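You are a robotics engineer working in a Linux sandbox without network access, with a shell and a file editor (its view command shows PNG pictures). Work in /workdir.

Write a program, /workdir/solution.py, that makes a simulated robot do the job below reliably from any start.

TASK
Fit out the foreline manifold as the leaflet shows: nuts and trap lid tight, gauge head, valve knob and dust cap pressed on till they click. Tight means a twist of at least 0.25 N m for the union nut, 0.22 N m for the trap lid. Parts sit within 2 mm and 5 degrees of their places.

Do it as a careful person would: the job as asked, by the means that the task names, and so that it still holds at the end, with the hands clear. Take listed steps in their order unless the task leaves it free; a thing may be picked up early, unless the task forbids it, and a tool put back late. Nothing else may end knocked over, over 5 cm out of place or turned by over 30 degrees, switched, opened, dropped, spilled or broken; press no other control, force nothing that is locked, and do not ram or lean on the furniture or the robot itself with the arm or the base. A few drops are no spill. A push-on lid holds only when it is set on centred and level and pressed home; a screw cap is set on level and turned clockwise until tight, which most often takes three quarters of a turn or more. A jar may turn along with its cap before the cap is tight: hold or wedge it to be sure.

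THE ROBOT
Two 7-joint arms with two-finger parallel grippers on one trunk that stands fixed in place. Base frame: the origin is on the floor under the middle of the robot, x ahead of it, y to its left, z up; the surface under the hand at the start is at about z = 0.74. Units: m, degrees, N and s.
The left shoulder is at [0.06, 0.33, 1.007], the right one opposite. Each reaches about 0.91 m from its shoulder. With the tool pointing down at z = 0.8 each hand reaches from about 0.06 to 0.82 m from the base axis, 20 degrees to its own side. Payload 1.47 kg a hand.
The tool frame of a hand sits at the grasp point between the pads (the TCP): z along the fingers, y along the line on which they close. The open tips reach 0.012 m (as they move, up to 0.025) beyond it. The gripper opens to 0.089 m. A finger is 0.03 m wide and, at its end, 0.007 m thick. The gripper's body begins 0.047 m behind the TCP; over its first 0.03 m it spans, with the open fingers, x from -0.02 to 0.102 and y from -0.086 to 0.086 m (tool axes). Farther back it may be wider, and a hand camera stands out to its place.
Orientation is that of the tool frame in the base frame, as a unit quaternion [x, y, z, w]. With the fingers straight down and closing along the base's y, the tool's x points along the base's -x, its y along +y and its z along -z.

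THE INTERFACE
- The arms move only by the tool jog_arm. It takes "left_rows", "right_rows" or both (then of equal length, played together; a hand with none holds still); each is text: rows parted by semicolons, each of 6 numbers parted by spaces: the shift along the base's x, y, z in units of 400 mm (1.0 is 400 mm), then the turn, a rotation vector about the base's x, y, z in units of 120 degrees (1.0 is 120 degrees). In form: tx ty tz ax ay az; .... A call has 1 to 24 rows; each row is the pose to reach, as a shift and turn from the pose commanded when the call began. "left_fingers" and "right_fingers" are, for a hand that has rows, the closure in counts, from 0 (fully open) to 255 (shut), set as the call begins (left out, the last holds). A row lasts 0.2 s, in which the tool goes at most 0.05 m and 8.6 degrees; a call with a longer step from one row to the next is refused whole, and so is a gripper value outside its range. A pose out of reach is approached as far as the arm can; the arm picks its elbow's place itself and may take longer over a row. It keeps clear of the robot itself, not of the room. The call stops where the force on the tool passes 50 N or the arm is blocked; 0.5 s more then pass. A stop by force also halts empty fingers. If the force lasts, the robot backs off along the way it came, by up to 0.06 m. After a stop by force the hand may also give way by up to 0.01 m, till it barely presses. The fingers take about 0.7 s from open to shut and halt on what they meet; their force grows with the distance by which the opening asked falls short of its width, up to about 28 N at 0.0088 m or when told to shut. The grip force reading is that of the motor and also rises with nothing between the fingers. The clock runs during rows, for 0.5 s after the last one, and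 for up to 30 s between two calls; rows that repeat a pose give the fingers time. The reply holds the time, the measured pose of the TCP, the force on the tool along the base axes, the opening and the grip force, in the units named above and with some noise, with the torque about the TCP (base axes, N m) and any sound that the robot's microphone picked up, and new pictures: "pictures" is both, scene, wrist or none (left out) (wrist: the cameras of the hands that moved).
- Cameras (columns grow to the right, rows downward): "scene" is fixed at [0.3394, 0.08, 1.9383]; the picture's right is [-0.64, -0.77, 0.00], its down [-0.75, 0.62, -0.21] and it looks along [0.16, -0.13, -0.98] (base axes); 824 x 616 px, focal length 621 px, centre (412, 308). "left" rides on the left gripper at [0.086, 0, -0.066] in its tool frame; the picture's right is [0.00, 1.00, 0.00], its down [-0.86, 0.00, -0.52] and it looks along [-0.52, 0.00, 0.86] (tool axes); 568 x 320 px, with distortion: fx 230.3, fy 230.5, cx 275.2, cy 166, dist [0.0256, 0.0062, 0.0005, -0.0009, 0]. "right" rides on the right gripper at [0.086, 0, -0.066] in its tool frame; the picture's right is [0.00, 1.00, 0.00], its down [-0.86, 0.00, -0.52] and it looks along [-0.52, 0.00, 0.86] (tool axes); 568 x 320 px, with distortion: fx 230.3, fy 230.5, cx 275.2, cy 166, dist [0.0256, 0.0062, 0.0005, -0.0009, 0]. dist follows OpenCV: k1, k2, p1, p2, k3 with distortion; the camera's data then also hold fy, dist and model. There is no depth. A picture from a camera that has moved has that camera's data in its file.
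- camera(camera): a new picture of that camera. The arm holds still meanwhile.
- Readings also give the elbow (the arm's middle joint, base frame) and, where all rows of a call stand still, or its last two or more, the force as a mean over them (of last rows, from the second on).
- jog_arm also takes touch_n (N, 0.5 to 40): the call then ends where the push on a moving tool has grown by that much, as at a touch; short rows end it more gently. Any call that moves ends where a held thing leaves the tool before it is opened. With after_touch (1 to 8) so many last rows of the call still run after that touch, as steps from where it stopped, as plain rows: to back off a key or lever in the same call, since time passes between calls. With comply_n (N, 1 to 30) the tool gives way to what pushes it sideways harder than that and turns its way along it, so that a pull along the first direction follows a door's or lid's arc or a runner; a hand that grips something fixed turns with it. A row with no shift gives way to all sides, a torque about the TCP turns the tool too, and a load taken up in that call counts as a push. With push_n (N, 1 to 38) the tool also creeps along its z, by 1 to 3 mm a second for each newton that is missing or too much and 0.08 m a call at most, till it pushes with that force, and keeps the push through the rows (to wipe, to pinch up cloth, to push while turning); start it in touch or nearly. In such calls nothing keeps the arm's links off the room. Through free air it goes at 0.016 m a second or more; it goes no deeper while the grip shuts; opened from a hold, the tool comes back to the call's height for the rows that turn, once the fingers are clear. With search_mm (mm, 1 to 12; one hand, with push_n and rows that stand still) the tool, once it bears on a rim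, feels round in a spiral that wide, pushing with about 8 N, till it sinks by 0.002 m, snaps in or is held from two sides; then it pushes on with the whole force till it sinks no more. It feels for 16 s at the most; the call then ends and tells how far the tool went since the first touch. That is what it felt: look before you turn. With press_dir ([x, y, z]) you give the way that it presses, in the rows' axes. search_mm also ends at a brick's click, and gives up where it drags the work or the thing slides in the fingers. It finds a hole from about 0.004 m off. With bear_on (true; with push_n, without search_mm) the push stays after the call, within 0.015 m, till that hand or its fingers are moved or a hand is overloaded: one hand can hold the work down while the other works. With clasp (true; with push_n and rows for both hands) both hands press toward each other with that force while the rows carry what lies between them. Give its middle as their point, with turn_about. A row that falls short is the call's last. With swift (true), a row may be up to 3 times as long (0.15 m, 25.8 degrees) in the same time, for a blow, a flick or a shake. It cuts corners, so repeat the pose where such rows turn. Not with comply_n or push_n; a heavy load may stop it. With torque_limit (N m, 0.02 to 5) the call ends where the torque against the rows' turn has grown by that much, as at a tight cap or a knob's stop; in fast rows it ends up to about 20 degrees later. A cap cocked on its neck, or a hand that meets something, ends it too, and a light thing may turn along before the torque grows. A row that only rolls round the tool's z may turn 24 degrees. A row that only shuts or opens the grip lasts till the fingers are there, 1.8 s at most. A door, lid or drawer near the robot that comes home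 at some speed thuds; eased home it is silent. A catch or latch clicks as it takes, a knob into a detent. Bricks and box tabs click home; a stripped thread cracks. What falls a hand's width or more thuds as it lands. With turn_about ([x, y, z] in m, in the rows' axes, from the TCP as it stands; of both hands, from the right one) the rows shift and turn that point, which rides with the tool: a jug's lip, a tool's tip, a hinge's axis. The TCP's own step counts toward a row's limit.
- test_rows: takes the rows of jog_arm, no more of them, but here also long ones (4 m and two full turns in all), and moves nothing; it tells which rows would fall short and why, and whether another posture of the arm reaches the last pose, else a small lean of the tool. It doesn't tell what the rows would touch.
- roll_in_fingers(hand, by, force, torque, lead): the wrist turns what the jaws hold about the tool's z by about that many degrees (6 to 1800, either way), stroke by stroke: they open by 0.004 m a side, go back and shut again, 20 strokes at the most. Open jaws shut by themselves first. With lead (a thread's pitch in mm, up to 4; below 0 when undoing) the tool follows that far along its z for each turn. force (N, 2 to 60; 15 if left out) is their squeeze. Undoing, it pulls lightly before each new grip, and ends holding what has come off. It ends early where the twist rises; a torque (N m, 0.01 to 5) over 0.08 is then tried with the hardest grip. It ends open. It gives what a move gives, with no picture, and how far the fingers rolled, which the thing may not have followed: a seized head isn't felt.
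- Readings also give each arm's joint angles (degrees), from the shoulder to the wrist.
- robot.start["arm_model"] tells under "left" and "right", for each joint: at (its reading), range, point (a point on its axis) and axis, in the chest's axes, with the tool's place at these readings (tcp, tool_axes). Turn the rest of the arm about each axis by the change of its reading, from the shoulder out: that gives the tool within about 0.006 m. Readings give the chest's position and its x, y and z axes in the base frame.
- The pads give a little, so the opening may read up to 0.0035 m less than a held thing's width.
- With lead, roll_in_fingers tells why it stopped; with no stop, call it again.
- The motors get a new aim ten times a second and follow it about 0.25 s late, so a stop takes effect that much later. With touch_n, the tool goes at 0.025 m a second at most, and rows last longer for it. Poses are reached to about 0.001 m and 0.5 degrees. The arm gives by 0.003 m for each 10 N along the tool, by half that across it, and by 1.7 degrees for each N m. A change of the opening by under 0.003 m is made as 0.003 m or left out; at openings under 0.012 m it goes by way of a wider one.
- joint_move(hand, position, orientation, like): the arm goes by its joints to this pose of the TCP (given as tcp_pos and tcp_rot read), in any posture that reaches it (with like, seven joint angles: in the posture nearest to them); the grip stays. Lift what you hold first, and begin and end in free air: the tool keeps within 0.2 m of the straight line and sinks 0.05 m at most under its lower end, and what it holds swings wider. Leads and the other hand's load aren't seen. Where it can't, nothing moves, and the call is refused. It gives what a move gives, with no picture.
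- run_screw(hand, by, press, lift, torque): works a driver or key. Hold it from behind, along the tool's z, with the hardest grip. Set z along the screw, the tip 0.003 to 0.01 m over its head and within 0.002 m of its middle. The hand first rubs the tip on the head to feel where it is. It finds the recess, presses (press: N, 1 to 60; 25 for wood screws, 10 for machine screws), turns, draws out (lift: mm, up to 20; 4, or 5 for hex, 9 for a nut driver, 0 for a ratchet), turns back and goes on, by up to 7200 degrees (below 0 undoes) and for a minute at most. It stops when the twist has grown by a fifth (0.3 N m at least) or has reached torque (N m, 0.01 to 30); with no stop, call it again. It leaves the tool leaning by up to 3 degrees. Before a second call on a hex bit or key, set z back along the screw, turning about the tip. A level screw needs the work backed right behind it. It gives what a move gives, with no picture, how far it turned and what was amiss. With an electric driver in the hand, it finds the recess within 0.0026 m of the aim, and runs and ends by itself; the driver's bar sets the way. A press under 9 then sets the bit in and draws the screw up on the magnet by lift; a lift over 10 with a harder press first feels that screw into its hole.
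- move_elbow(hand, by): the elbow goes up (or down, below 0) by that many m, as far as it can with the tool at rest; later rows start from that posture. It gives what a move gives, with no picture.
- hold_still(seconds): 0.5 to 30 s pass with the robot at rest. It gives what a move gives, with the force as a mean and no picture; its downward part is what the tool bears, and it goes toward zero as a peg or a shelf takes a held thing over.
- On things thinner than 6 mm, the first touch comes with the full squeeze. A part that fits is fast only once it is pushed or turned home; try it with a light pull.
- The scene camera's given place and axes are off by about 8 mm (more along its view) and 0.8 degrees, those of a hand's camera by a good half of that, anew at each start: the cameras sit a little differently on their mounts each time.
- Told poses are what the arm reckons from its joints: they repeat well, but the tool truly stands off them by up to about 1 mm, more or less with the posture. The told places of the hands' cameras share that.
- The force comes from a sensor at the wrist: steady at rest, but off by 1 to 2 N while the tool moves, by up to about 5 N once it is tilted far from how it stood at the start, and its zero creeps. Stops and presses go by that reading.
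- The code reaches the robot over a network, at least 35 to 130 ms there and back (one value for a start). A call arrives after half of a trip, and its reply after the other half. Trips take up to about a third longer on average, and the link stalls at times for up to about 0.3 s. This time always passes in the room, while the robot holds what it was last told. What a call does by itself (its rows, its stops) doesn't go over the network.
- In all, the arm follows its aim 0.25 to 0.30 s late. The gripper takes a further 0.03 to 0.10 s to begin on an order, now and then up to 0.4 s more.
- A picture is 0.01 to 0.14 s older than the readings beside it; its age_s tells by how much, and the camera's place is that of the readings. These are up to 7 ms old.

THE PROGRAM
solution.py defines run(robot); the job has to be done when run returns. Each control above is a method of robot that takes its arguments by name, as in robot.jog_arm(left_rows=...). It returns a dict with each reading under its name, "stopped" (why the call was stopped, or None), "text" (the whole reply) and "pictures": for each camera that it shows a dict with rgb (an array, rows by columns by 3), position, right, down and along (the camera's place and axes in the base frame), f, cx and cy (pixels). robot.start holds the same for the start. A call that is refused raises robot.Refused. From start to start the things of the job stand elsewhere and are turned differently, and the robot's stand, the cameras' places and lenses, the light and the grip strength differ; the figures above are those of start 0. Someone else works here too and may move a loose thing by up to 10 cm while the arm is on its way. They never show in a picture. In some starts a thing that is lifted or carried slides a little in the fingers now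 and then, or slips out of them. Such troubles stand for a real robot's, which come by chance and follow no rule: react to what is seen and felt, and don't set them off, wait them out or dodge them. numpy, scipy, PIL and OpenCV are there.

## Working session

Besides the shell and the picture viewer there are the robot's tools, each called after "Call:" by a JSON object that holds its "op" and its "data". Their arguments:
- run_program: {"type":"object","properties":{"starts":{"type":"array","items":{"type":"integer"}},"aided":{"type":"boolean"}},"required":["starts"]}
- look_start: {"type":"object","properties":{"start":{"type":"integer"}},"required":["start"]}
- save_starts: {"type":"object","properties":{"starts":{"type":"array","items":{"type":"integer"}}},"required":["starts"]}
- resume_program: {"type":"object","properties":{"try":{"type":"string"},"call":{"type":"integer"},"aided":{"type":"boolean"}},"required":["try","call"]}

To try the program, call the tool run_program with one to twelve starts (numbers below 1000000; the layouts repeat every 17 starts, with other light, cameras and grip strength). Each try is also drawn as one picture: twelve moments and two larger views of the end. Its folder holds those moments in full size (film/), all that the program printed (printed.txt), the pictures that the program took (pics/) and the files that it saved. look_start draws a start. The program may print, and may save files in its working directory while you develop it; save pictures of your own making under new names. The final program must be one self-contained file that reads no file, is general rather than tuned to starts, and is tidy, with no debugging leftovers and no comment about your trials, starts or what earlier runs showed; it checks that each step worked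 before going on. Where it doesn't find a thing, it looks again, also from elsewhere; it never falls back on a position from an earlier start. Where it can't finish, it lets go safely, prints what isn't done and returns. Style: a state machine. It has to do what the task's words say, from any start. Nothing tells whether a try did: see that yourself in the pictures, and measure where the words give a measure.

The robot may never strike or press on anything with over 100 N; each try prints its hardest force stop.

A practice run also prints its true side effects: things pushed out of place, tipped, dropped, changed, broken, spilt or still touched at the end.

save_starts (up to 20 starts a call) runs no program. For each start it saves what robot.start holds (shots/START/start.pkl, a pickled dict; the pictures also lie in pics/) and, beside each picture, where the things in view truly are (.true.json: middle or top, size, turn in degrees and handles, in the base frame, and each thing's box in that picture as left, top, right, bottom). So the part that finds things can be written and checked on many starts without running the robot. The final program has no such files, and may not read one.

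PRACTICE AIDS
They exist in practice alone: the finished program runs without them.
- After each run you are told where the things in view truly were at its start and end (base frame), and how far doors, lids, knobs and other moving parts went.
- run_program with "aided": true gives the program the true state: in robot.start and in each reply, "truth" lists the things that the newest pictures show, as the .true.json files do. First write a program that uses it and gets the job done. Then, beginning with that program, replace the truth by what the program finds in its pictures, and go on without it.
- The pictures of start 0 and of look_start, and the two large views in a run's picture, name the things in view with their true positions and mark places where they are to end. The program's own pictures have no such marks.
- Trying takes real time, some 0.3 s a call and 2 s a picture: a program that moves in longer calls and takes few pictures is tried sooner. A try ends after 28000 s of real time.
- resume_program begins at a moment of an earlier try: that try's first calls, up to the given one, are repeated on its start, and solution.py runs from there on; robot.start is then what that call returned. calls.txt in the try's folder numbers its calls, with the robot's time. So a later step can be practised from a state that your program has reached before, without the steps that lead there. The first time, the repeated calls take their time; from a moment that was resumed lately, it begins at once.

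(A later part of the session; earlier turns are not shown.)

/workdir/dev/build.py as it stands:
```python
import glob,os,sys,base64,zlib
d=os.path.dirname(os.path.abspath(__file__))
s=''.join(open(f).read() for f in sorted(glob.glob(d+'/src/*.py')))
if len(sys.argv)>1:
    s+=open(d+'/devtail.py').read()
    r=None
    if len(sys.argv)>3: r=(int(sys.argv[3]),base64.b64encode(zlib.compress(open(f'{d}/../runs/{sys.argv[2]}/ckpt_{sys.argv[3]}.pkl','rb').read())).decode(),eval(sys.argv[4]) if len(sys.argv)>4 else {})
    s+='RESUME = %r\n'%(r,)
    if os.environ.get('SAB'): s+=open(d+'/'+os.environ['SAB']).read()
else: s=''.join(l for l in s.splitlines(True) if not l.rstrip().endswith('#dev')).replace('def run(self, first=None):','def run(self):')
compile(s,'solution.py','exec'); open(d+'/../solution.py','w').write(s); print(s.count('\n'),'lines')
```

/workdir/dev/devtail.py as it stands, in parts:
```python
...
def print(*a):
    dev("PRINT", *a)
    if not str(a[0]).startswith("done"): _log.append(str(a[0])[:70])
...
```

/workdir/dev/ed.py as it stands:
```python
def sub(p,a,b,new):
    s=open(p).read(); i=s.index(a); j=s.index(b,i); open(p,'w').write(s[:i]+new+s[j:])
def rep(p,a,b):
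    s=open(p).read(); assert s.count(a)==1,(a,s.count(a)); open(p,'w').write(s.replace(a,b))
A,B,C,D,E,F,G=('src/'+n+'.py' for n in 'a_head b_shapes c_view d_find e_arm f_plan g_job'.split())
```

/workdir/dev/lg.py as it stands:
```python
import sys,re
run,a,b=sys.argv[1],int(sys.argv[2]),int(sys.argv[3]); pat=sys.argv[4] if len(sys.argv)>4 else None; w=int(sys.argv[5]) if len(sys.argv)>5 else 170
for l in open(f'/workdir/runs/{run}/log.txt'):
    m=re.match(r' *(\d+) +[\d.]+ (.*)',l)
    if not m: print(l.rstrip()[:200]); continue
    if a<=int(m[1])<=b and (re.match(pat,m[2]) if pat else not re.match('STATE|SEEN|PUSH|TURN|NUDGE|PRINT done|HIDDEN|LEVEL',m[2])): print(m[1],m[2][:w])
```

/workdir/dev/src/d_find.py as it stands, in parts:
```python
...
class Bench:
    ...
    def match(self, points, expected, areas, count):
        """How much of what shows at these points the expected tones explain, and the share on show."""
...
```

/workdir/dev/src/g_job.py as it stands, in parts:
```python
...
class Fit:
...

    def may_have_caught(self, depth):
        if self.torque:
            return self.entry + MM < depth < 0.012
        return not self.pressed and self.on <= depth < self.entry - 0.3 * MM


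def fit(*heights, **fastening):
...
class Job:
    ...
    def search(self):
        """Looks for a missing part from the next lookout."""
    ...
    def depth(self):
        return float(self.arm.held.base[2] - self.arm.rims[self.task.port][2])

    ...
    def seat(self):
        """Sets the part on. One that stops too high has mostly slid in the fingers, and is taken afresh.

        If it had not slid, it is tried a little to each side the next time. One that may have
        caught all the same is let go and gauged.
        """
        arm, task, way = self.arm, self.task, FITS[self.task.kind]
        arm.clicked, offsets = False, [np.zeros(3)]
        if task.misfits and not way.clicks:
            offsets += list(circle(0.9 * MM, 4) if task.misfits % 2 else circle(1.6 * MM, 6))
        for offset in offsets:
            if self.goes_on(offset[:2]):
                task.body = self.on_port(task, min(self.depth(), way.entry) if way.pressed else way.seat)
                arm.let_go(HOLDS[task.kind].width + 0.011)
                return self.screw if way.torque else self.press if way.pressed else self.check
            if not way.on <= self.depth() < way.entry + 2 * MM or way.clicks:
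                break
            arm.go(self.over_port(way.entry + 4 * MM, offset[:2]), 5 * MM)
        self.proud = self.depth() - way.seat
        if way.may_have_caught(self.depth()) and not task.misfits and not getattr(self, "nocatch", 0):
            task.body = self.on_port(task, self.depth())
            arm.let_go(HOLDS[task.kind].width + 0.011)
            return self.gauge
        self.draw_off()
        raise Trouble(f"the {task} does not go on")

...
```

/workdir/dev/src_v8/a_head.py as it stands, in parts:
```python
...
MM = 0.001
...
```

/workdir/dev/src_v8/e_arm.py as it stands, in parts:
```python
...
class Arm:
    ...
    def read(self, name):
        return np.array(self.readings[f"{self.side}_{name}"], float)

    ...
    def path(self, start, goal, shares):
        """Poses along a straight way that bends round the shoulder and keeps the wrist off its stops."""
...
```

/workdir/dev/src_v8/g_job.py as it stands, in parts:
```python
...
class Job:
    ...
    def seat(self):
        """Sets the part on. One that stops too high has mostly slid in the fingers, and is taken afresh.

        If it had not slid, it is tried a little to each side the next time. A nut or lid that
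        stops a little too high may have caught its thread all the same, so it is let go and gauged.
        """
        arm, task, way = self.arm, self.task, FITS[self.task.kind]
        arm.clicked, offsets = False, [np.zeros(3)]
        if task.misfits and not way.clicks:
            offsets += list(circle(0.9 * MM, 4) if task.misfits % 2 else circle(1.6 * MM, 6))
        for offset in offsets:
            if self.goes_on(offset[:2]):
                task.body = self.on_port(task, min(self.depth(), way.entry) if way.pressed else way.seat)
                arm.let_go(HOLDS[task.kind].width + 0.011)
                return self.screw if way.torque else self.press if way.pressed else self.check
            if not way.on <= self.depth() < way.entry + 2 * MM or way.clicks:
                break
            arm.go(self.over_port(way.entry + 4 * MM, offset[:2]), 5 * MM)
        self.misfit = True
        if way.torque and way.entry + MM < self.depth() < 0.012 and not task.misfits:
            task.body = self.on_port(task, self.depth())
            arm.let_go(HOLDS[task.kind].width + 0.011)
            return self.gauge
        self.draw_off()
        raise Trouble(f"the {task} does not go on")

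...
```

```bash
cd /workdir/dev; python lg.py 035_start160 355 380 'depth|CHOSE|SEAT|DOWN|PRINT|HELD|AGAIN|TOP|ASTRAY|CHECK|STATE se[ta]' 190 | head -8; cat > k3.py <<'EOF'
import glob,re,sys,numpy as np
from collections import defaultdict
T=defaultdict(list); C=defaultdict(list)
for run in sys.argv[1:]:
  for d in sorted(glob.glob(f'../runs/{run}_start*')):
    L=open(d+'/log.txt').read().splitlines(); st=None
    for l in L:
        m=re.match(r' *(\d+) +[\d.]+ (\w+) (.*)',l)
        if not m: continue
        n,t,r=m.groups()
        if t=='STATE': st=r.split()[0]
        if t=='TOP' and st=='gauge' and 'True' in r: T[r.split(' True')[0]].append(float(r.split()[-1]))
        if t=='CHECK':
            k=r.split(' [')[0]; v=np.array(re.search(r'\[(.*?)\]',r)[1].split(),float); C[k].append((np.hypot(*v[:2]),v[2],float(r.split()[-3]),float(r.split()[-1])))
for k,v in T.items(): print(k,sorted(v))
for k,v in C.items():
    v=np.array(v); print(k,len(v),'off',np.percentile(v[:,0],[50,90,99,100]).round(2),'lean',np.percentile(v[:,2],[50,90,99,100]).round(1),'q',np.percentile(v[:,3],[0,1,10,50]).round(2))
EOF
python k3.py 024 025 026 031 032
```

```text
363 depth 0.006865306626098522
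369 TOP hose nozzle True depth 6.2
370 PRINT done: hose nozzle on the pump port
370 CHOSE gauge tube on the gauge port right [ 0.6201 -0.277   0.74  ] lean 103 yaw 362 tilt 35 clr 7.7 cost 31.9 relay 35
372 AGAIN [ 0.4 -0.6  0. ] 7.3
378 HELD gauge tube w 0.0542 [-1.1 25.  12.8]
378 STATE set_down gauge tube on the gauge port right
  File "solution.py", line 2510, in run
large ring [-3.0, -2.8, -2.7, -2.7, -2.7, -2.6, -2.5, -2.5, -2.4, -2.4]
hose nozzle [4.7]
small ring [-3.2, -3.1, -3.1, -3.1, -3.0, -3.0, -3.0, -3.0, -2.9, -2.9, -2.9, -2.9, -2.9, -2.9, -2.9, -2.9, -2.9, -2.9, -2.9, -2.9, -2.9, -2.9, -2.8, -2.8, -2.8, -2.8, -2.8, -2.8, -2.8, -2.8, -2.8, -2.8, -2.8, -2.8, -2.8, -2.8, -2.8, -2.8, -2.8, -2.8, -2.8, -2.8, -2.8, -2.7, -2.7, -2.7, -2.7, -2.7, -2.7, -2.7, -2.7, -2.7, -2.7, -2.7, -2.7, -2.7, -2.7, -2.7, -2.7, -2.7, -2.6, -2.6, -2.6, -2.6, -2.6, -2.6, -2.6, -2.6, -2.6, -2.6, -2.6, -2.6, -2.6, -2.5, -2.5, -2.5, -2.5, -2.5, -2.5, -2.4, -2.3]
trap lid [-8.7, -8.6, -8.3, -8.2]
blanking stopper [5.4, 5.6, 5.7, 5.7, 5.8, 5.9, 6.0, 6.0]
valve knob [41.7, 41.8, 41.8, 41.9, 41.9, 42.0, 42.1]
drying cartridge [-33.6, -33.6, -33.3, -33.2]
union nut [-2.8, -2.7, -2.6, -2.6, -2.6, -2.5, -2.3]
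gauge tube [5.5]
drying cartridge 60 off [0.61 1.53 2.19 2.32] lean [0.3 0.6 1.1 1.2] q [0.45 0.46 0.5  0.56]
small ring 237 off [0.57 1.   1.25 1.43] lean [1.1 3.6 4.3 4.7] q [0.42 0.45 0.56 0.65]
large ring 59 off [0.48 1.08 1.27 1.28] lean [1.1 2.4 3.  3.7] q [0.48 0.51 0.56 0.63]
valve housing 58 off [0.68 1.28 1.4  1.43] lean [0.6 1.  1.3 1.4] q [0.42 0.44 0.48 0.59]
blanking stopper 58 off [0.68 1.95 2.54 2.54] lean [1.2 1.4 1.6 1.8] q [0.34 0.34 0.38 0.56]
hose nozzle 57 off [0.56 0.97 1.17 1.24] lean [0.6 0.8 1.1 1.2] q [0.31 0.31 0.34 0.44]
gauge tube 56 off [0.6  1.13 1.76 2.02] lean [0.6 1.3 2.2 2.6] q [0.33 0.34 0.42 0.53]
union nut 222 off [0.36 0.63 0.79 0.94] lean [0.9 1.4 1.9 2.1] q [0.36 0.41 0.46 0.58]
trap lid 55 off [0.57 1.07 1.43 1.62] lean [0.4 1.  1.4 1.5] q [0.26 0.27 0.33 0.42]
gauge head 54 off [0.59 1.1  1.35 1.49] lean [0.2 0.5 1.1 1.4] q [0.41 0.43 0.52 0.55]
valve knob 54 off [0.66 1.05 1.56 1.82] lean [0.9 1.9 2.3 2.5] q [0.26 0.27 0.29 0.52]
dust cap 54 off [0.66 1.16 1.45 1.56] lean [0.4 1.2 1.4 1.4] q [0.43 0.47 0.66 0.7 ]
```

```bash
cd /workdir/dev; cat > /tmp/e4.py <<'EOF'
import sys; sys.path.insert(0,'/workdir/dev')
from ed import *
rep(G,'''
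    def may_have_caught(self, depth):
        if self.torque:
            return self.entry + MM < depth < 0.012
        return not self.pressed and self.on <= depth < self.entry - 0.3 * MM
''','')
rep(G,'''        if way.may_have_caught(self.depth()) and not task.misfits and not getattr(self, "nocatch", 0):''','''        if way.torque and way.entry + MM < self.depth() < 0.012 and not task.misfits:''')
rep(G,'''        If it had not slid, it is tried a little to each side the next time. One that may have
        caught all the same is let go and gauged.''','''        If it had not slid, it is tried a little to each side the next time. A nut or lid that
        stops a little too high may have caught its thread all the same, so it is let go and gauged.''')
EOF
python /tmp/e4.py; diff -r src_v8 src; python build.py dev; awk 'length>120 && !/#dev/' src/*.py
```

```text
diff -r src_v8/d_find.py src/d_find.py
176a177,181
>     def faint(self):
>         """Anything dark looks a little like the knob."""
>         return self.body.kind == "valve knob" and self.worth < min(0.98, 0.25 + self.share)
> 
>     @property
diff -r src_v8/g_job.py src/g_job.py
92c92
<         self.upset, self.lookouts = set(), {}
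---
>         self.upset, self.elusive, self.lookouts = set(), set(), {}
96c96
<         self.level, self.relay, self.misfit = BENCH, False, False
---
>         self.level, self.relay, self.proud = BENCH, False, None
194,196c194,196
<         """The likeliest loose parts of a kind, no more than are still wanted."""
<         found = sorted((s for s in self.loose if s.body.kind == kind), key=lambda s: -s.worth)
<         return [s.body for s in found[:len(self.wanted(kind))]]
---
>         """The likeliest loose parts of a kind, no more than are wanted; faint ones only after a vain search."""
>         found = [s for s in self.loose if s.body.kind == kind and (kind in self.elusive or not s.faint)]
>         return [s.body for s in sorted(found, key=lambda s: -s.worth)[:len(self.wanted(kind))]]
418a419
>             self.elusive.add(kind)
495c496
<         self.level, self.misfit = BENCH + rise, False
---
>         self.level, self.proud = BENCH + rise, None
552c553
<         touched = arm.feel_down(pose, 4 * MM)
---
>         touched = arm.feel_down(pose, 0.014)
557,560c558
<         if self.misfit and arm.held.foot[2] < self.level + 1.2 * MM:
<             self.note_misfit()
<         self.misfit = False
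<         self.barred.clear()
---
>         body, clings = arm.held, self.judge_misfit(arm.held.foot[2] - self.level)
562c560
<         self.remember(settled(arm.held))
---
>         self.remember(settled(body))
563a562,566
>         if clings:
>             self.shut_on(body, self.grip.width)
>             self.loose = self.loose_but(body)
>         else:
>             self.barred.clear()
565c568,582
<         return self.choose
---
>         return self.set_down if clings else self.choose
> 
>     def judge_misfit(self, rise):
>         """Learns why a part stood proud on its port from how high it meets the bench.
> 
>         If as high, it has only slid in the fingers. Otherwise it may be upside down, or its mate
>         amiss. Returns whether it is so much higher that its mate seems to cling to it.
>         """
>         proud, self.proud = self.proud, None
>         if proud is None or 1.2 * MM < rise < proud + 4 * MM:
>             return False
>         self.task.misfits += 1
>         self.upset.add(self.task.kind)
>         self.doubt_port(self.task.port)
>         return rise > 4 * MM
618c635
<         self.misfit = True
---
>         self.proud = self.depth() - way.seat
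799a817
>         self.proud = 0.0
820,826d837
<     def note_misfit(self):
<         """A part that sat well in the fingers did not go on: it may be upside down, or its mate amiss."""
<         self.task.misfits += 1
<         self.upset.add(self.task.kind)
<         if self.task.misfits > 1:
<             self.doubt_port(self.task.port)
< 
838a850,856
>     def withdraw(self):
>         """Sets down what is still held and takes the hands away."""
>         while self.arm and self.arm.load:
>             self.set_down()
>         for arm in self.arms:
>             self.park(arm)
> 
840c858
<         for arm in self.arms if self.manifold else ():
---
>         for _ in range(5 if self.manifold else 0):
842,844c860,861
<                 if arm.load:
<                     self.set_down()
<                 self.park(arm)
---
>                 self.withdraw()
>                 break
846c863,864
<                 print(f"the {arm.side} hand stays where it is: {trouble}")
---
>                 print(f"setback: {trouble}")
>                 self.recover(trouble)
2509 lines
```

Call:
{"op": "run_program", "data": {"starts": [164,165,166,167,168,169,170,171,172,173,174,175]}}

```text
start 164: the program ran to its end; ended at 1453 s after 821 calls; force stops 0; side effects: none; picture: runs/036_start164/film.png
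truly, at the start (base frame, m): small centring ring middle [0.534, -0.055, 0.745], turned 45.0 degrees; gauge tube middle [0.579, -0.312, 0.766], turned -119.0 degrees; small centring ring middle [0.579, 0.282, 0.745], turned 10.0 degrees; valve housing middle [0.707, 0.189, 0.763], turned -113.0 degrees; small centring ring middle [0.545, 0.187, 0.745], turned -160.0 degrees; blanking stopper middle [0.448, -0.267, 0.756], turned 157.0 degrees; small centring ring middle [0.711, 0.037, 0.745], turned -122.0 degrees; hose nozzle middle [0.714, -0.043, 0.765], turned -133.0 degrees; drying cartridge middle [0.509, 0.318, 0.763], turned 71.0 degrees; large centring ring middle [0.474, 0.4, 0.745], turned 126.0 degrees; union nut middle [0.607, 0.441, 0.752], turned -167.0 degrees; union nut middle [0.514, 0.069, 0.752], turned -147.0 degrees; union nut middle [0.47, 0.211, 0.752], turned -54.0 degrees; union nut middle [0.418, 0.06, 0.752], turned 36.0 degrees; gauge head middle [0.464, -0.043, 0.758], turned 50.0 degrees; valve knob middle [0.451, -0.13, 0.748], turned -177.0 degrees
truly, at the end (base frame, m): gauge tube middle [0.626, 0.1, 0.821], turned 176.0 degrees; valve housing middle [0.626, 0.021, 0.818], turned -170.0 degrees; blanking stopper middle [0.626, -0.06, 0.811], turned 157.0 degrees; hose nozzle middle [0.625, -0.14, 0.82], turned -32.0 degrees; union nut middle [0.625, -0.14, 0.793], turned 176.0 degrees; union nut middle [0.625, 0.1, 0.793], turned -99.0 degrees; union nut middle [0.625, -0.06, 0.793], turned 30.0 degrees; union nut middle [0.625, 0.02, 0.793], turned -2.0 degrees; gauge head middle [0.625, 0.1, 0.855], turned -9.0 degrees; valve knob middle [0.626, 0.021, 0.839], turned -178.0 degrees; dust cap middle [0.625, -0.14, 0.837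], turned 57.0 degrees; trap lid middle [0.625, 0.182, 0.819], turned 59.0 degrees; yellow plug middle [0.432, 0.544, 0.746], turned 0.0 degrees; orange plug middle [0.474, 0.544, 0.746], turned 0.0 degrees; green plug middle [0.516, 0.544, 0.746], turned 0.0 degrees
done 18;  the manifold is fitted out

start 165: the program ran to its end; ended at 1293 s after 720 calls; force stops 0; side effects: none; picture: runs/036_start165/film.png
truly, at the start (base frame, m): small centring ring middle [0.479, 0.183, 0.745], turned 89.0 degrees; gauge tube middle [0.414, -0.277, 0.766], turned 165.0 degrees; small centring ring middle [0.665, -0.044, 0.745], turned 118.0 degrees; valve housing middle [0.452, -0.389, 0.763], turned 82.0 degrees; small centring ring middle [0.658, -0.185, 0.745], turned -70.0 degrees; blanking stopper middle [0.513, -0.27, 0.756], turned 166.0 degrees; small centring ring middle [0.465, -0.094, 0.745], turned -164.0 degrees; hose nozzle middle [0.661, -0.381, 0.765], turned -82.0 degrees; drying cartridge middle [0.618, 0.374, 0.763], turned 48.0 degrees; large centring ring middle [0.488, 0.111, 0.745], turned -10.0 degrees; union nut middle [0.497, 0.326, 0.752], turned 127.0 degrees; union nut middle [0.396, 0.127, 0.752], turned -169.0 degrees; union nut middle [0.691, 0.073, 0.752], turned 163.0 degrees; union nut middle [0.398, 0.044, 0.752], turned -107.0 degrees; gauge head middle [0.627, -0.297, 0.758], turned -70.0 degrees; valve knob middle [0.539, -0.393, 0.748], turned -25.0 degrees
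truly, at the end (base frame, m): gauge tube middle [0.575, 0.051, 0.821], turned 166.0 degrees; valve housing middle [0.576, -0.03, 0.818], turned 171.0 degrees; blanking stopper middle [0.575, -0.11, 0.811], turned -122.0 degrees; hose nozzle middle [0.575, -0.19, 0.82], turned -77.0 degrees; union nut middle [0.575, -0.19, 0.793], turned 67.0 degrees; union nut middle [0.575, -0.03, 0.793], turned 155.0 degrees; union nut middle [0.575, -0.11, 0.793], turned 176.0 degrees; union nut middle [0.575, 0.05, 0.793], turned -140.0 degrees; gauge head middle [0.575, 0.051, 0.855], turned 57.0 degrees; valve knob middle [0.576, -0.03, 0.839], turned -26.0 degrees; dust cap middle [0.575, -0.19, 0.837], turned 105.0 degrees; trap lid middle [0.575, 0.132, 0.819], turned 42.0 degrees; yellow plug middle [0.382, 0.494, 0.746], turned 0.0 degrees; orange plug middle [0.424, 0.494, 0.746], turned 0.0 degrees; green plug middle [0.466, 0.494, 0.746], turned 0.0 degrees
done 18;  the manifold is fitted out

start 166: the program ran to its end; ended at 1354 s after 754 calls; force stops 0; side effects: none; picture: runs/036_start166/film.png
truly, at the start (base frame, m): small centring ring middle [0.518, -0.244, 0.745], turned -23.0 degrees; gauge tube middle [0.612, -0.181, 0.766], turned -100.0 degrees; small centring ring middle [0.506, 0.176, 0.745], turned 165.0 degrees; valve housing middle [0.764, -0.001, 0.763], turned 45.0 degrees; small centring ring middle [0.783, -0.13, 0.745], turned -97.0 degrees; blanking stopper middle [0.595, -0.508, 0.756], turned 2.0 degrees; small centring ring middle [0.771, -0.249, 0.745], turned 38.0 degrees; hose nozzle middle [0.52, -0.385, 0.765], turned 172.0 degrees; drying cartridge middle [0.72, 0.117, 0.763], turned -136.0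 degrees; large centring ring middle [0.674, 0.192, 0.745], turned -102.0 degrees; union nut middle [0.498, 0.249, 0.752], turned 99.0 degrees; union nut middle [0.6, 0.015, 0.752], turned 65.0 degrees; union nut middle [0.575, 0.101, 0.752], turned 45.0 degrees; union nut middle [0.52, -0.134, 0.752], turned 23.0 degrees; gauge head middle [0.6, -0.382, 0.758], turned 45.0 degrees; valve knob middle [0.5, 0.046, 0.748], turned 154.0 degrees
truly, at the end (base frame, m): gauge tube middle [0.675, -0.05, 0.821], turned -5.0 degrees; valve housing middle [0.676, -0.13, 0.818], turned 16.0 degrees; blanking stopper middle [0.675, -0.209, 0.811], turned 1.0 degrees; hose nozzle middle [0.674, -0.291, 0.82], turned 84.0 degrees; union nut middle [0.675, -0.29, 0.793], turned 149.0 degrees; union nut middle [0.675, -0.21, 0.793], turned -11.0 degrees; union nut middle [0.675, -0.13, 0.793], turned 30.0 degrees; union nut middle [0.675, -0.05, 0.793], turned 24.0 degrees; gauge head middle [0.675, -0.05, 0.855], turned -160.0 degrees; valve knob middle [0.676, -0.13, 0.839], turned 160.0 degrees; dust cap middle [0.674, -0.291, 0.837], turned 10.0 degrees; trap lid middle [0.675, 0.032, 0.819], turned -50.0 degrees
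done 18;  the manifold is fitted out

start 167: the program ran to its end; ended at 1211 s after 681 calls; force stops 0; side effects: none; picture: runs/036_start167/film.png
truly, at the start (base frame, m): small centring ring middle [0.696, -0.095, 0.745], turned -123.0 degrees; gauge tube middle [0.492, -0.81, 0.766], turned 76.0 degrees; small centring ring middle [0.618, -0.092, 0.745], turned 94.0 degrees; valve housing middle [0.471, -0.697, 0.763], turned -129.0 degrees; small centring ring middle [0.47, -0.584, 0.745], turned 1.0 degrees; blanking stopper middle [0.542, -0.596, 0.756], turned -174.0 degrees; small centring ring middle [0.74, -0.327, 0.745], turned -102.0 degrees; hose nozzle middle [0.696, -0.428, 0.765], turned -149.0 degrees; drying cartridge middle [0.574, -0.291, 0.763], turned -158.0 degrees; large centring ring middle [0.462, -0.176, 0.745], turned -66.0 degrees; union nut middle [0.52, -0.076, 0.752], turned 166.0 degrees; union nut middle [0.51, -0.516, 0.752], turned 61.0 degrees; union nut middle [0.436, -0.387, 0.752], turned -143.0 degrees; union nut middle [0.551, -0.362, 0.752], turned 86.0 degrees; gauge head middle [0.427, -0.483, 0.758], turned 164.0 degrees; valve knob middle [0.726, -0.58, 0.748], turned 153.0 degrees
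truly, at the end (base frame, m): small centring ring middle [0.625, -0.51, 0.792], turned -153.0 degrees; gauge tube middle [0.625, -0.349, 0.821], turned 103.0 degrees; small centring ring middle [0.625, -0.35, 0.792], turned -11.0 degrees; valve housing middle [0.625, -0.43, 0.818], turned -107.0 degrees; blanking stopper middle [0.626, -0.511, 0.811], turned -116.0 degrees; small centring ring middle [0.625, -0.59, 0.792], turned -104.0 degrees; hose nozzle middle [0.625, -0.59, 0.82], turned 119.0 degrees; drying cartridge middle [0.626, -0.268, 0.797], turned -73.0 degrees; large centring ring middle [0.625, -0.268, 0.81], turned 3.0 degrees; union nut middle [0.625, -0.59, 0.793], turned 134.0 degrees; union nut middle [0.625, -0.43, 0.793], turned 38.0 degrees; union nut middle [0.625, -0.51, 0.793], turned 171.0 degrees; union nut middle [0.625, -0.35, 0.793], turned 112.0 degrees; gauge head middle [0.625, -0.349, 0.855], turned 137.0 degrees; valve knob middle [0.625, -0.43, 0.839], turned 146.0 degrees; dust cap middle [0.625, -0.59, 0.837], turned -10.0 degrees
done 18;  the manifold is fitted out

start 168: the program ran to its end; ended at 1474 s after 828 calls; force stops 0; side effects: none; picture: runs/036_start168/film.png
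truly, at the start (base frame, m): small centring ring middle [0.69, 0.389, 0.745], turned -60.0 degrees; gauge tube middle [0.765, -0.062, 0.766], turned -149.0 degrees; small centring ring middle [0.659, 0.26, 0.745], turned 12.0 degrees; valve housing middle [0.54, -0.009, 0.763], turned -174.0 degrees; small centring ring middle [0.572, 0.103, 0.745], turned 65.0 degrees; blanking stopper middle [0.6, -0.191, 0.756], turned 15.0 degrees; small centring ring middle [0.528, 0.335, 0.745], turned 156.0 degrees; hose nozzle middle [0.768, 0.063, 0.765], turned 47.0 degrees; drying cartridge middle [0.743, 0.182, 0.763], turned -124.0 degrees; large centring ring middle [0.815, 0.271, 0.745], turned 35.0 degrees; union nut middle [0.573, 0.245, 0.752], turned -145.0 degrees; union nut middle [0.489, 0.154, 0.752], turned 16.0 degrees; union nut middle [0.476, 0.058, 0.752], turned 90.0 degrees; union nut middle [0.463, -0.161, 0.752], turned 99.0 degrees; gauge head middle [0.556, -0.128, 0.758], turned -78.0 degrees; valve knob middle [0.509, -0.403, 0.748], turned 101.0 degrees
truly, at the end (base frame, m): gauge tube middle [0.676, 0.049, 0.821], turned -82.0 degrees; valve housing middle [0.675, -0.029, 0.818], turned 172.0 degrees; blanking stopper middle [0.675, -0.11, 0.811], turned 121.0 degrees; hose nozzle middle [0.676, -0.191, 0.82], turned 32.0 degrees; union nut middle [0.675, 0.05, 0.793], turned -140.0 degrees; union nut middle [0.675, -0.19, 0.793], turned -43.0 degrees; union nut middle [0.675, -0.03, 0.793], turned 63.0 degrees; union nut middle [0.675, -0.11, 0.793], turned 53.0 degrees; gauge head middle [0.676, 0.049, 0.855], turned -105.0 degrees; valve knob middle [0.675, -0.029, 0.839], turned -180.0 degrees; dust cap middle [0.676, -0.191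, 0.837], turned -71.0 degrees; trap lid middle [0.675, 0.132, 0.819], turned -50.0 degrees
done 18;  setback: the fingers shut to 0 mm on the small ring | the manifold is fitted out

start 169: the program ran to its end; ended at 2246 s after 1080 calls; force stops 0; side effects: none; picture: runs/036_start169/film.png
truly, at the start (base frame, m): small centring ring middle [0.537, 0.025, 0.745], turned -125.0 degrees; gauge tube middle [0.581, -0.265, 0.766], turned -125.0 degrees; small centring ring middle [0.563, -0.111, 0.745], turned -15.0 degrees; valve housing middle [0.555, -0.343, 0.763], turned 132.0 degrees; small centring ring middle [0.722, -0.192, 0.745], turned 168.0 degrees; blanking stopper middle [0.48, -0.319, 0.756], turned -76.0 degrees; small centring ring middle [0.779, 0.047, 0.745], turned -35.0 degrees; hose nozzle middle [0.825, -0.348, 0.765], turned -149.0 degrees; drying cartridge middle [0.603, 0.059, 0.763], turned 111.0 degrees; large centring ring middle [0.718, 0.206, 0.745], turned -111.0 degrees; union nut middle [0.635, 0.178, 0.752], turned 84.0 degrees; union nut middle [0.53, 0.118, 0.752], turned 4.0 degrees; union nut middle [0.524, 0.315, 0.752], turned -27.0 degrees; union nut middle [0.499, -0.228, 0.752], turned -152.0 degrees; gauge head middle [0.487, -0.08, 0.758], turned 6.0 degrees; valve knob middle [0.638, -0.417, 0.748], turned 144.0 degrees
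truly, at the end (base frame, m): gauge tube middle [0.675, 0.0, 0.821], turned -83.0 degrees; valve housing middle [0.675, -0.08, 0.818], turned 114.0 degrees; blanking stopper middle [0.675, -0.16, 0.811], turned -77.0 degrees; hose nozzle middle [0.674, -0.24, 0.82], turned -67.0 degrees; drying cartridge middle [0.675, 0.082, 0.798], turned 174.0 degrees; large centring ring middle [0.676, 0.082, 0.81], turned -167.0 degrees; union nut middle [0.675, -0.16, 0.793], turned 71.0 degrees; union nut middle [0.675, 0.0, 0.793], turned 11.0 degrees; union nut middle [0.67, 1.052, 0.766], turned 91.0 degrees; union nut middle [0.675, -0.08, 0.793], turned -41.0 degrees; gauge head middle [0.487, -0.08, 0.758], turned 6.0 degrees; valve knob middle [0.638, -0.417, 0.748], turned 144.0 degrees; dust cap middle [0.786, -0.18, 0.752], turned 59.0 degrees; trap lid middle [0.791, -0.063, 0.761], turned 34.0 degrees; yellow plug middle [0.482, 0.444, 0.746], turned 0.0 degrees
done 11;  setback: the union nut is not on its port | setback: the union nut is not to be seen | setback: the union nut is not on its port | setback: the union nut is not to be seen | setback: the union nut is not on its port

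start 170: the program ran to its end; ended at 1499 s after 859 calls; force stops 1, the hardest at 50 N; side effects: none; picture: runs/036_start170/film.png
truly, at the start (base frame, m): small centring ring middle [0.511, 0.255, 0.745], turned -144.0 degrees; gauge tube middle [0.76, -0.162, 0.766], turned -23.0 degrees; small centring ring middle [0.766, -0.029, 0.745], turned 54.0 degrees; valve housing middle [0.574, -0.007, 0.763], turned -149.0 degrees; small centring ring middle [0.49, -0.319, 0.745], turned 146.0 degrees; blanking stopper middle [0.873, -0.435, 0.756], turned 163.0 degrees; small centring ring middle [0.812, 0.136, 0.745], turned 20.0 degrees; hose nozzle middle [0.786, -0.273, 0.765], turned 32.0 degrees; drying cartridge middle [0.756, 0.213, 0.763], turned 0.0 degrees; large centring ring middle [0.67, 0.24, 0.745], turned 176.0 degrees; union nut middle [0.681, 0.109, 0.752], turned -176.0 degrees; union nut middle [0.506, 0.125, 0.752], turned -63.0 degrees; union nut middle [0.501, -0.065, 0.752], turned -96.0 degrees; union nut middle [0.6, 0.121, 0.752], turned 167.0 degrees; gauge head middle [0.51, -0.249, 0.758], turned 42.0 degrees; valve knob middle [0.696, -0.409, 0.748], turned 164.0 degrees
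truly, at the end (base frame, m): gauge tube middle [0.675, -0.05, 0.821], turned 55.0 degrees; valve housing middle [0.675, -0.13, 0.818], turned 158.0 degrees; blanking stopper middle [0.676, -0.21, 0.811], turned -120.0 degrees; hose nozzle middle [0.676, -0.29, 0.82], turned 63.0 degrees; union nut middle [0.675, -0.29, 0.793], turned 148.0 degrees; union nut middle [0.675, -0.21, 0.793], turned -110.0 degrees; union nut middle [0.675, -0.05, 0.793], turned -20.0 degrees; union nut middle [0.675, -0.13, 0.793], turned 93.0 degrees; gauge head middle [0.675, -0.05, 0.855], turned 162.0 degrees; valve knob middle [0.675, -0.13, 0.839], turned -167.0 degrees; dust cap middle [0.676, -0.29, 0.837], turned 102.0 degrees; trap lid middle [0.675, 0.032, 0.819], turned -4.0 degrees
done 18;  setback: the small ring left the fingers | setback: the small ring on the spare port does not go on | the manifold is fitted out

start 171: the program ran to its end; ended at 1320 s after 734 calls; force stops 0; side effects: none; picture: runs/036_start171/film.png
truly, at the start (base frame, m): small centring ring middle [0.38, 0.049, 0.745], turned -70.0 degrees; gauge tube middle [0.429, -0.098, 0.766], turned -109.0 degrees; small centring ring middle [0.661, 0.209, 0.745], turned 48.0 degrees; valve housing middle [0.547, -0.291, 0.763], turned 36.0 degrees; small centring ring middle [0.67, 0.039, 0.745], turned 127.0 degrees; blanking stopper middle [0.671, -0.102, 0.756], turned -172.0 degrees; small centring ring middle [0.493, 0.09, 0.745], turned 104.0 degrees; hose nozzle middle [0.432, -0.259, 0.765], turned -135.0 degrees; drying cartridge middle [0.405, 0.357, 0.763], turned 16.0 degrees; large centring ring middle [0.494, 0.351, 0.745], turned 124.0 degrees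; union nut middle [0.436, 0.249, 0.752], turned -119.0 degrees; union nut middle [0.752, 0.382, 0.752], turned -123.0 degrees; union nut middle [0.477, 0.161, 0.752], turned -146.0 degrees; union nut middle [0.339, -0.044, 0.752], turned 50.0 degrees; gauge head middle [0.461, 0.007, 0.758], turned 116.0 degrees; valve knob middle [0.374, -0.171, 0.748], turned -133.0 degrees
truly, at the end (base frame, m): gauge tube middle [0.575, 0.101, 0.821], turned -160.0 degrees; valve housing middle [0.575, 0.02, 0.818], turned 111.0 degrees; blanking stopper middle [0.575, -0.06, 0.811], turned 137.0 degrees; hose nozzle middle [0.575, -0.14, 0.82], turned -136.0 degrees; union nut middle [0.575, 0.1, 0.793], turned 169.0 degrees; union nut middle [0.575, -0.14, 0.793], turned -59.0 degrees; union nut middle [0.575, -0.06, 0.793], turned -75.0 degrees; union nut middle [0.575, 0.02, 0.793], turned -1.0 degrees; gauge head middle [0.575, 0.101, 0.855], turned 96.0 degrees; valve knob middle [0.575, 0.02, 0.839], turned -144.0 degrees; dust cap middle [0.575, -0.14, 0.837], turned 10.0 degrees; trap lid middle [0.575, 0.182, 0.819], turned 120.0 degrees; yellow plug middle [0.382, 0.544, 0.746], turned 0.0 degrees; orange plug middle [0.424, 0.544, 0.746], turned 0.0 degrees; green plug middle [0.466, 0.544, 0.746], turned 0.0 degrees
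done 18;  the manifold is fitted out

start 172: the program ran to its end; ended at 1240 s after 709 calls; force stops 0; side effects: none; picture: runs/036_start172/film.png
truly, at the start (base frame, m): small centring ring middle [0.428, 0.233, 0.745], turned 134.0 degrees; gauge tube middle [0.409, -0.179, 0.766], turned -93.0 degrees; small centring ring middle [0.339, 0.487, 0.745], turned -99.0 degrees; valve housing middle [0.338, -0.27, 0.763], turned 98.0 degrees; small centring ring middle [0.644, -0.078, 0.745], turned 103.0 degrees; blanking stopper middle [0.457, -0.308, 0.756], turned 121.0 degrees; small centring ring middle [0.625, 0.229, 0.745], turned 0.0 degrees; hose nozzle middle [0.607, 0.075, 0.765], turned 36.0 degrees; drying cartridge middle [0.584, 0.361, 0.763], turned -50.0 degrees; large centring ring middle [0.414, 0.422, 0.745], turned 93.0 degrees; union nut middle [0.355, 0.332, 0.752], turned 114.0 degrees; union nut middle [0.516, 0.496, 0.752], turned -163.0 degrees; union nut middle [0.287, 0.149, 0.752], turned -170.0 degrees; union nut middle [0.405, 0.131, 0.752], turned -148.0 degrees; gauge head middle [0.4, -0.015, 0.758], turned 77.0 degrees; valve knob middle [0.342, -0.205, 0.748], turned -103.0 degrees
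truly, at the end (base frame, m): valve housing middle [0.525, 0.07, 0.818], turned 97.0 degrees; blanking stopper middle [0.525, -0.01, 0.811], turned 117.0 degrees; hose nozzle middle [0.525, -0.09, 0.82], turned 79.0 degrees; union nut middle [0.525, -0.01, 0.793], turned 110.0 degrees; union nut middle [0.525, -0.09, 0.793], turned 172.0 degrees; union nut middle [0.525, 0.07, 0.793], turned 154.0 degrees; union nut middle [0.525, 0.15, 0.793], turned -171.0 degrees; gauge head middle [0.525, 0.15, 0.855], turned 54.0 degrees; valve knob middle [0.525, 0.07, 0.839], turned -102.0 degrees; dust cap middle [0.525, -0.09, 0.837], turned -95.0 degrees; trap lid middle [0.525, 0.232, 0.819], turned -58.0 degrees; yellow plug middle [0.332, 0.594, 0.746], turned 0.0 degrees; orange plug middle [0.374, 0.594, 0.746], turned 0.0 degrees; green plug middle [0.416, 0.594, 0.746], turned 0.0 degrees
done 18;  setback: the small ring on the vent port does not go on | the manifold is fitted out

start 173: the program ran to its end; ended at 1448 s after 818 calls; force stops 0; side effects: none; picture: runs/036_start173/film.png
truly, at the start (base frame, m): small centring ring middle [0.551, 0.142, 0.745], turned 135.0 degrees; gauge tube middle [0.617, -0.304, 0.766], turned 39.0 degrees; small centring ring middle [0.424, 0.376, 0.745], turned -42.0 degrees; valve housing middle [0.798, 0.127, 0.763], turned 81.0 degrees; small centring ring middle [0.575, 0.238, 0.745], turned -92.0 degrees; blanking stopper middle [0.429, -0.389, 0.756], turned -151.0 degrees; small centring ring middle [0.534, -0.155, 0.745], turned -178.0 degrees; hose nozzle middle [0.699, -0.107, 0.765], turned -45.0 degrees; drying cartridge middle [0.637, 0.3, 0.763], turned -137.0 degrees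; large centring ring middle [0.707, -0.007, 0.745], turned -95.0 degrees; union nut middle [0.719, 0.368, 0.752], turned -54.0 degrees; union nut middle [0.464, 0.188, 0.752], turned 95.0 degrees; union nut middle [0.426, 0.076, 0.752], turned -94.0 degrees; union nut middle [0.488, -0.023, 0.752], turned -175.0 degrees; gauge head middle [0.506, -0.217, 0.758], turned -173.0 degrees; valve knob middle [0.547, -0.366, 0.748], turned 127.0 degrees
truly, at the end (base frame, m): gauge tube middle [0.625, 0.05, 0.821], turned 23.0 degrees; valve housing middle [0.625, -0.031, 0.818], turned 7.0 degrees; blanking stopper middle [0.625, -0.11, 0.811], turned -42.0 degrees; hose nozzle middle [0.626, -0.19, 0.82], turned 36.0 degrees; union nut middle [0.625, -0.19, 0.793], turned -105.0 degrees; union nut middle [0.625, -0.11, 0.793], turned 20.0 degrees; union nut middle [0.625, -0.03, 0.793], turned -132.0 degrees; union nut middle [0.625, 0.05, 0.793], turned 149.0 degrees; gauge head middle [0.625, 0.05, 0.855], turned 130.0 degrees; valve knob middle [0.625, -0.031, 0.839], turned -108.0 degrees; dust cap middle [0.626, -0.19, 0.837], turned 178.0 degrees; trap lid middle [0.625, 0.132, 0.819], turned 125.0 degrees; yellow plug middle [0.432, 0.494, 0.746], turned 0.0 degrees; orange plug middle [0.474, 0.494, 0.746], turned 0.0 degrees
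done 18;  setback: the fingers shut to 25 mm on the small ring | the manifold is fitted out

start 174: the program ran to its end; ended at 1570 s after 882 calls; force stops 0; side effects: none; picture: runs/036_start174/film.png
truly, at the start (base frame, m): small centring ring middle [0.569, -0.109, 0.745], turned 101.0 degrees; gauge tube middle [0.668, -0.3, 0.766], turned -170.0 degrees; small centring ring middle [0.56, 0.189, 0.745], turned 39.0 degrees; valve housing middle [0.566, -0.208, 0.763], turned -48.0 degrees; small centring ring middle [0.493, -0.148, 0.745], turned 74.0 degrees; blanking stopper middle [0.516, -0.4, 0.756], turned 26.0 degrees; small centring ring middle [0.587, -0.301, 0.745], turned -169.0 degrees; hose nozzle middle [0.774, -0.004, 0.765], turned -138.0 degrees; drying cartridge middle [0.585, 0.348, 0.763], turned 140.0 degrees; large centring ring middle [0.785, 0.316, 0.745], turned -107.0 degrees; union nut middle [0.667, 0.311, 0.752], turned 135.0 degrees; union nut middle [0.522, 0.078, 0.752], turned -112.0 degrees; union nut middle [0.568, -0.015, 0.752], turned -84.0 degrees; union nut middle [0.779, 0.144, 0.752], turned 35.0 degrees; gauge head middle [0.497, -0.259, 0.758], turned -76.0 degrees; valve knob middle [0.597, -0.408, 0.748], turned -21.0 degrees
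truly, at the end (base frame, m): gauge tube middle [0.675, 0.05, 0.821], turned -124.0 degrees; valve housing middle [0.676, -0.03, 0.818], turned -2.0 degrees; blanking stopper middle [0.676, -0.11, 0.811], turned 24.0 degrees; hose nozzle middle [0.675, -0.19, 0.82], turned -170.0 degrees; union nut middle [0.675, -0.11, 0.793], turned 141.0 degrees; union nut middle [0.675, 0.05, 0.793], turned -57.0 degrees; union nut middle [0.675, -0.03, 0.793], turned -120.0 degrees; union nut middle [0.675, -0.19, 0.793], turned -3.0 degrees; gauge head middle [0.675, 0.05, 0.855], turned -32.0 degrees; valve knob middle [0.676, -0.03, 0.839], turned 78.0 degrees; dust cap middle [0.675, -0.19, 0.837], turned 109.0 degrees; trap lid middle [0.675, 0.132, 0.819], turned 31.0 degrees
done 18;  setback: the fingers shut to 0 mm on the small ring | setback: the small ring on the pump port does not go on | setback: the small ring left the fingers | setback: the small ring is not on its port | the manifold is fitted out

start 175: the program ran to its end; ended at 1390 s after 748 calls; force stops 0; side effects: none; picture: runs/036_start175/film.png
truly, at the start (base frame, m): small centring ring middle [0.736, -0.064, 0.745], turned -58.0 degrees; gauge tube middle [0.531, -0.181, 0.766], turned 149.0 degrees; small centring ring middle [0.673, 0.22, 0.745], turned 28.0 degrees; valve housing middle [0.524, -0.076, 0.763], turned 86.0 degrees; small centring ring middle [0.428, -0.011, 0.745], turned -156.0 degrees; blanking stopper middle [0.5, -0.313, 0.756], turned -4.0 degrees; small centring ring middle [0.726, 0.016, 0.745], turned 167.0 degrees; hose nozzle middle [0.426, -0.128, 0.765], turned -102.0 degrees; drying cartridge middle [0.712, 0.146, 0.763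], turned -61.0 degrees; large centring ring middle [0.534, 0.189, 0.745], turned 53.0 degrees; union nut middle [0.428, 0.21, 0.752], turned -96.0 degrees; union nut middle [0.419, 0.129, 0.752], turned -100.0 degrees; union nut middle [0.532, 0.098, 0.752], turned 173.0 degrees; union nut middle [0.526, 0.296, 0.752], turned -62.0 degrees; gauge head middle [0.456, -0.207, 0.758], turned -73.0 degrees; valve knob middle [0.693, -0.26, 0.748], turned -122.0 degrees
truly, at the end (base frame, m): gauge tube middle [0.625, 0.05, 0.821], turned -153.0 degrees; valve housing middle [0.625, -0.03, 0.818], turned 138.0 degrees; blanking stopper middle [0.625, -0.11, 0.811], turned 63.0 degrees; hose nozzle middle [0.625, -0.19, 0.82], turned -101.0 degrees; union nut middle [0.625, -0.03, 0.793], turned -122.0 degrees; union nut middle [0.625, 0.05, 0.793], turned -39.0 degrees; union nut middle [0.625, -0.11, 0.793], turned 115.0 degrees; union nut middle [0.625, -0.19, 0.793], turned 8.0 degrees; gauge head middle [0.625, 0.05, 0.855], turned 11.0 degrees; valve knob middle [0.625, -0.03, 0.839], turned -148.0 degrees; dust cap middle [0.625, -0.19, 0.837], turned -104.0 degrees; trap lid middle [0.625, 0.132, 0.819], turned 174.0 degrees; yellow plug middle [0.432, 0.494, 0.746], turned 0.0 degrees; orange plug middle [0.474, 0.494, 0.746], turned 0.0 degrees
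done 18;  the manifold is fitted out
```

```bash
cd /workdir/dev; python lg.py 036_start169 380 640 'CHOSE|SEAT|DOWN|PRINT|HELD|AGAIN|TOP|ASTRAY|TEXT|STATE (sea|car|exa|gau)' 200 | head -90
```

```text
380 SEAT hose nozzle [0. 0.] depth 5.2 [-0.29 -0.12]
384 PRINT done: hose nozzle on the pump port
384 CHOSE union nut on the gauge port right [0.5305 0.1178 0.74  ] lean 0 yaw 94 tilt 0 clr 33.5 cost 3.8  0
387 AGAIN [-1.   0.5  0. ] 33.8
392 HELD union nut w 0.0520 [ 0.3 -0.  28.7]
392 STATE carry union nut on the gauge port right
394 STATE seat union nut on the gauge port right
400 SEAT union nut [0. 0.] depth -2.1 [-0.1   0.12]
432 PRINT done: union nut on the gauge port
432 CHOSE union nut on the vent port right [ 0.4978 -0.227   0.74  ] lean 0 yaw -17 tilt 0 clr 43.3 cost 3.8  0
435 AGAIN [ 0.6 -0.3  0. ] 42.7
440 HELD union nut w 0.0504 [ 0.7 -0.1 29.4]
440 STATE carry union nut on the vent port right
443 STATE seat union nut on the vent port right
449 SEAT union nut [0. 0.] depth -2.9 [-0.07 -0.09]
482 PRINT done: union nut on the vent port
482 CHOSE union nut on the spare port left [0.6343 0.1783 0.74  ] lean 0 yaw 95 tilt 0 clr 29.3 cost 3.8 relay 0
487 AGAIN [ 0.9 -0.   0. ] 29.3
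492 HELD union nut w 0.0508 [-0.  -0.1 29.2]
497 DOWN True [0.5492 0.1719 0.7405] 0 0 120 [ 33.9  26.8 -16.3 118.   12.1  36.9 111.6]
499 CHOSE union nut on the spare port right [0.5492 0.1719 0.74  ] lean 0 yaw -64 tilt 0 clr 35.8 cost 4.2  0
505 AGAIN [-0.2 -0.6  0. ] 36.0
510 HELD union nut w 0.0515 [ 0.1 -0.  29.3]
510 STATE carry union nut on the spare port right
513 STATE seat union nut on the spare port right
518 SEAT union nut [0. 0.] depth -2.7 [-0.08 -0.32]
552 PRINT done: union nut on the spare port
552 CHOSE trap lid on the trap port right [ 0.7661 -0.1127  0.74  ] lean 0 yaw -13 tilt 10 clr 11.1 cost 8.5 relay 10
557 AGAIN [-0.9  1.2  0. ] 11.9
562 HELD trap lid w 0.0575 [-1.4 -0.  29.9]
563 TEXT ['heard: thud', 'stopped in row 4 (right hand): the held thing left the tool; the commanded pose is now the measured one']
563 PRINT setback: the trap lid left the fingers
563 STATE search trap lid on the trap port right
566 CHOSE union nut on the pump port left [0.5246 0.3145 0.74  ] lean 0 yaw -62 tilt 0 clr 16.5 cost 5.0 relay 0
571 AGAIN [-1.2  0.2  0. ] 15.8
576 HELD union nut w 0.0515 [-0.2  0.1 29.6]
581 DOWN True [0.5316 0.0997 0.7402] 0 0 -45 [  9.   28.5  17.6 115.5 -13.7  37.8 -35.6]
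583 CHOSE union nut on the pump port right [0.5316 0.0997 0.74  ] lean 0 yaw -58 tilt 0 clr 45.9 cost 3.8  0
590 AGAIN [-0.4  0.7  0. ] 43.2
595 HELD union nut w 0.0513 [-0.3  0.  29.6]
595 STATE carry union nut on the pump port right
597 TEXT ['heard: thud', 'stopped in row 5 (right hand): the held thing left the tool; the commanded pose is now the measured one']
597 PRINT setback: the union nut left the fingers
597 STATE search union nut on the pump port right
599 STATE search union nut on the pump port right
601 STATE search union nut on the pump port right
604 STATE search union nut on the pump port right
607 STATE search union nut on the pump port right
610 STATE search union nut on the pump port right
612 STATE search union nut on the pump port right
614 STATE search union nut on the pump port right
616 STATE search union nut on the pump port right
618 STATE search union nut on the pump port right
620 STATE search union nut on the pump port right
625 STATE search union nut on the pump port left
627 STATE search union nut on the pump port left
632 STATE search union nut on the pump port right
634 STATE search union nut on the pump port right
634 PRINT setback: the union nut is not to be seen
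634 STATE examine union nut on the pump port right
637 ASTRAY union nut [-2.9  5.7  0.5] lean 13.4 q 0.28 seated 0.22
637 STATE gauge union nut on the pump port right
```

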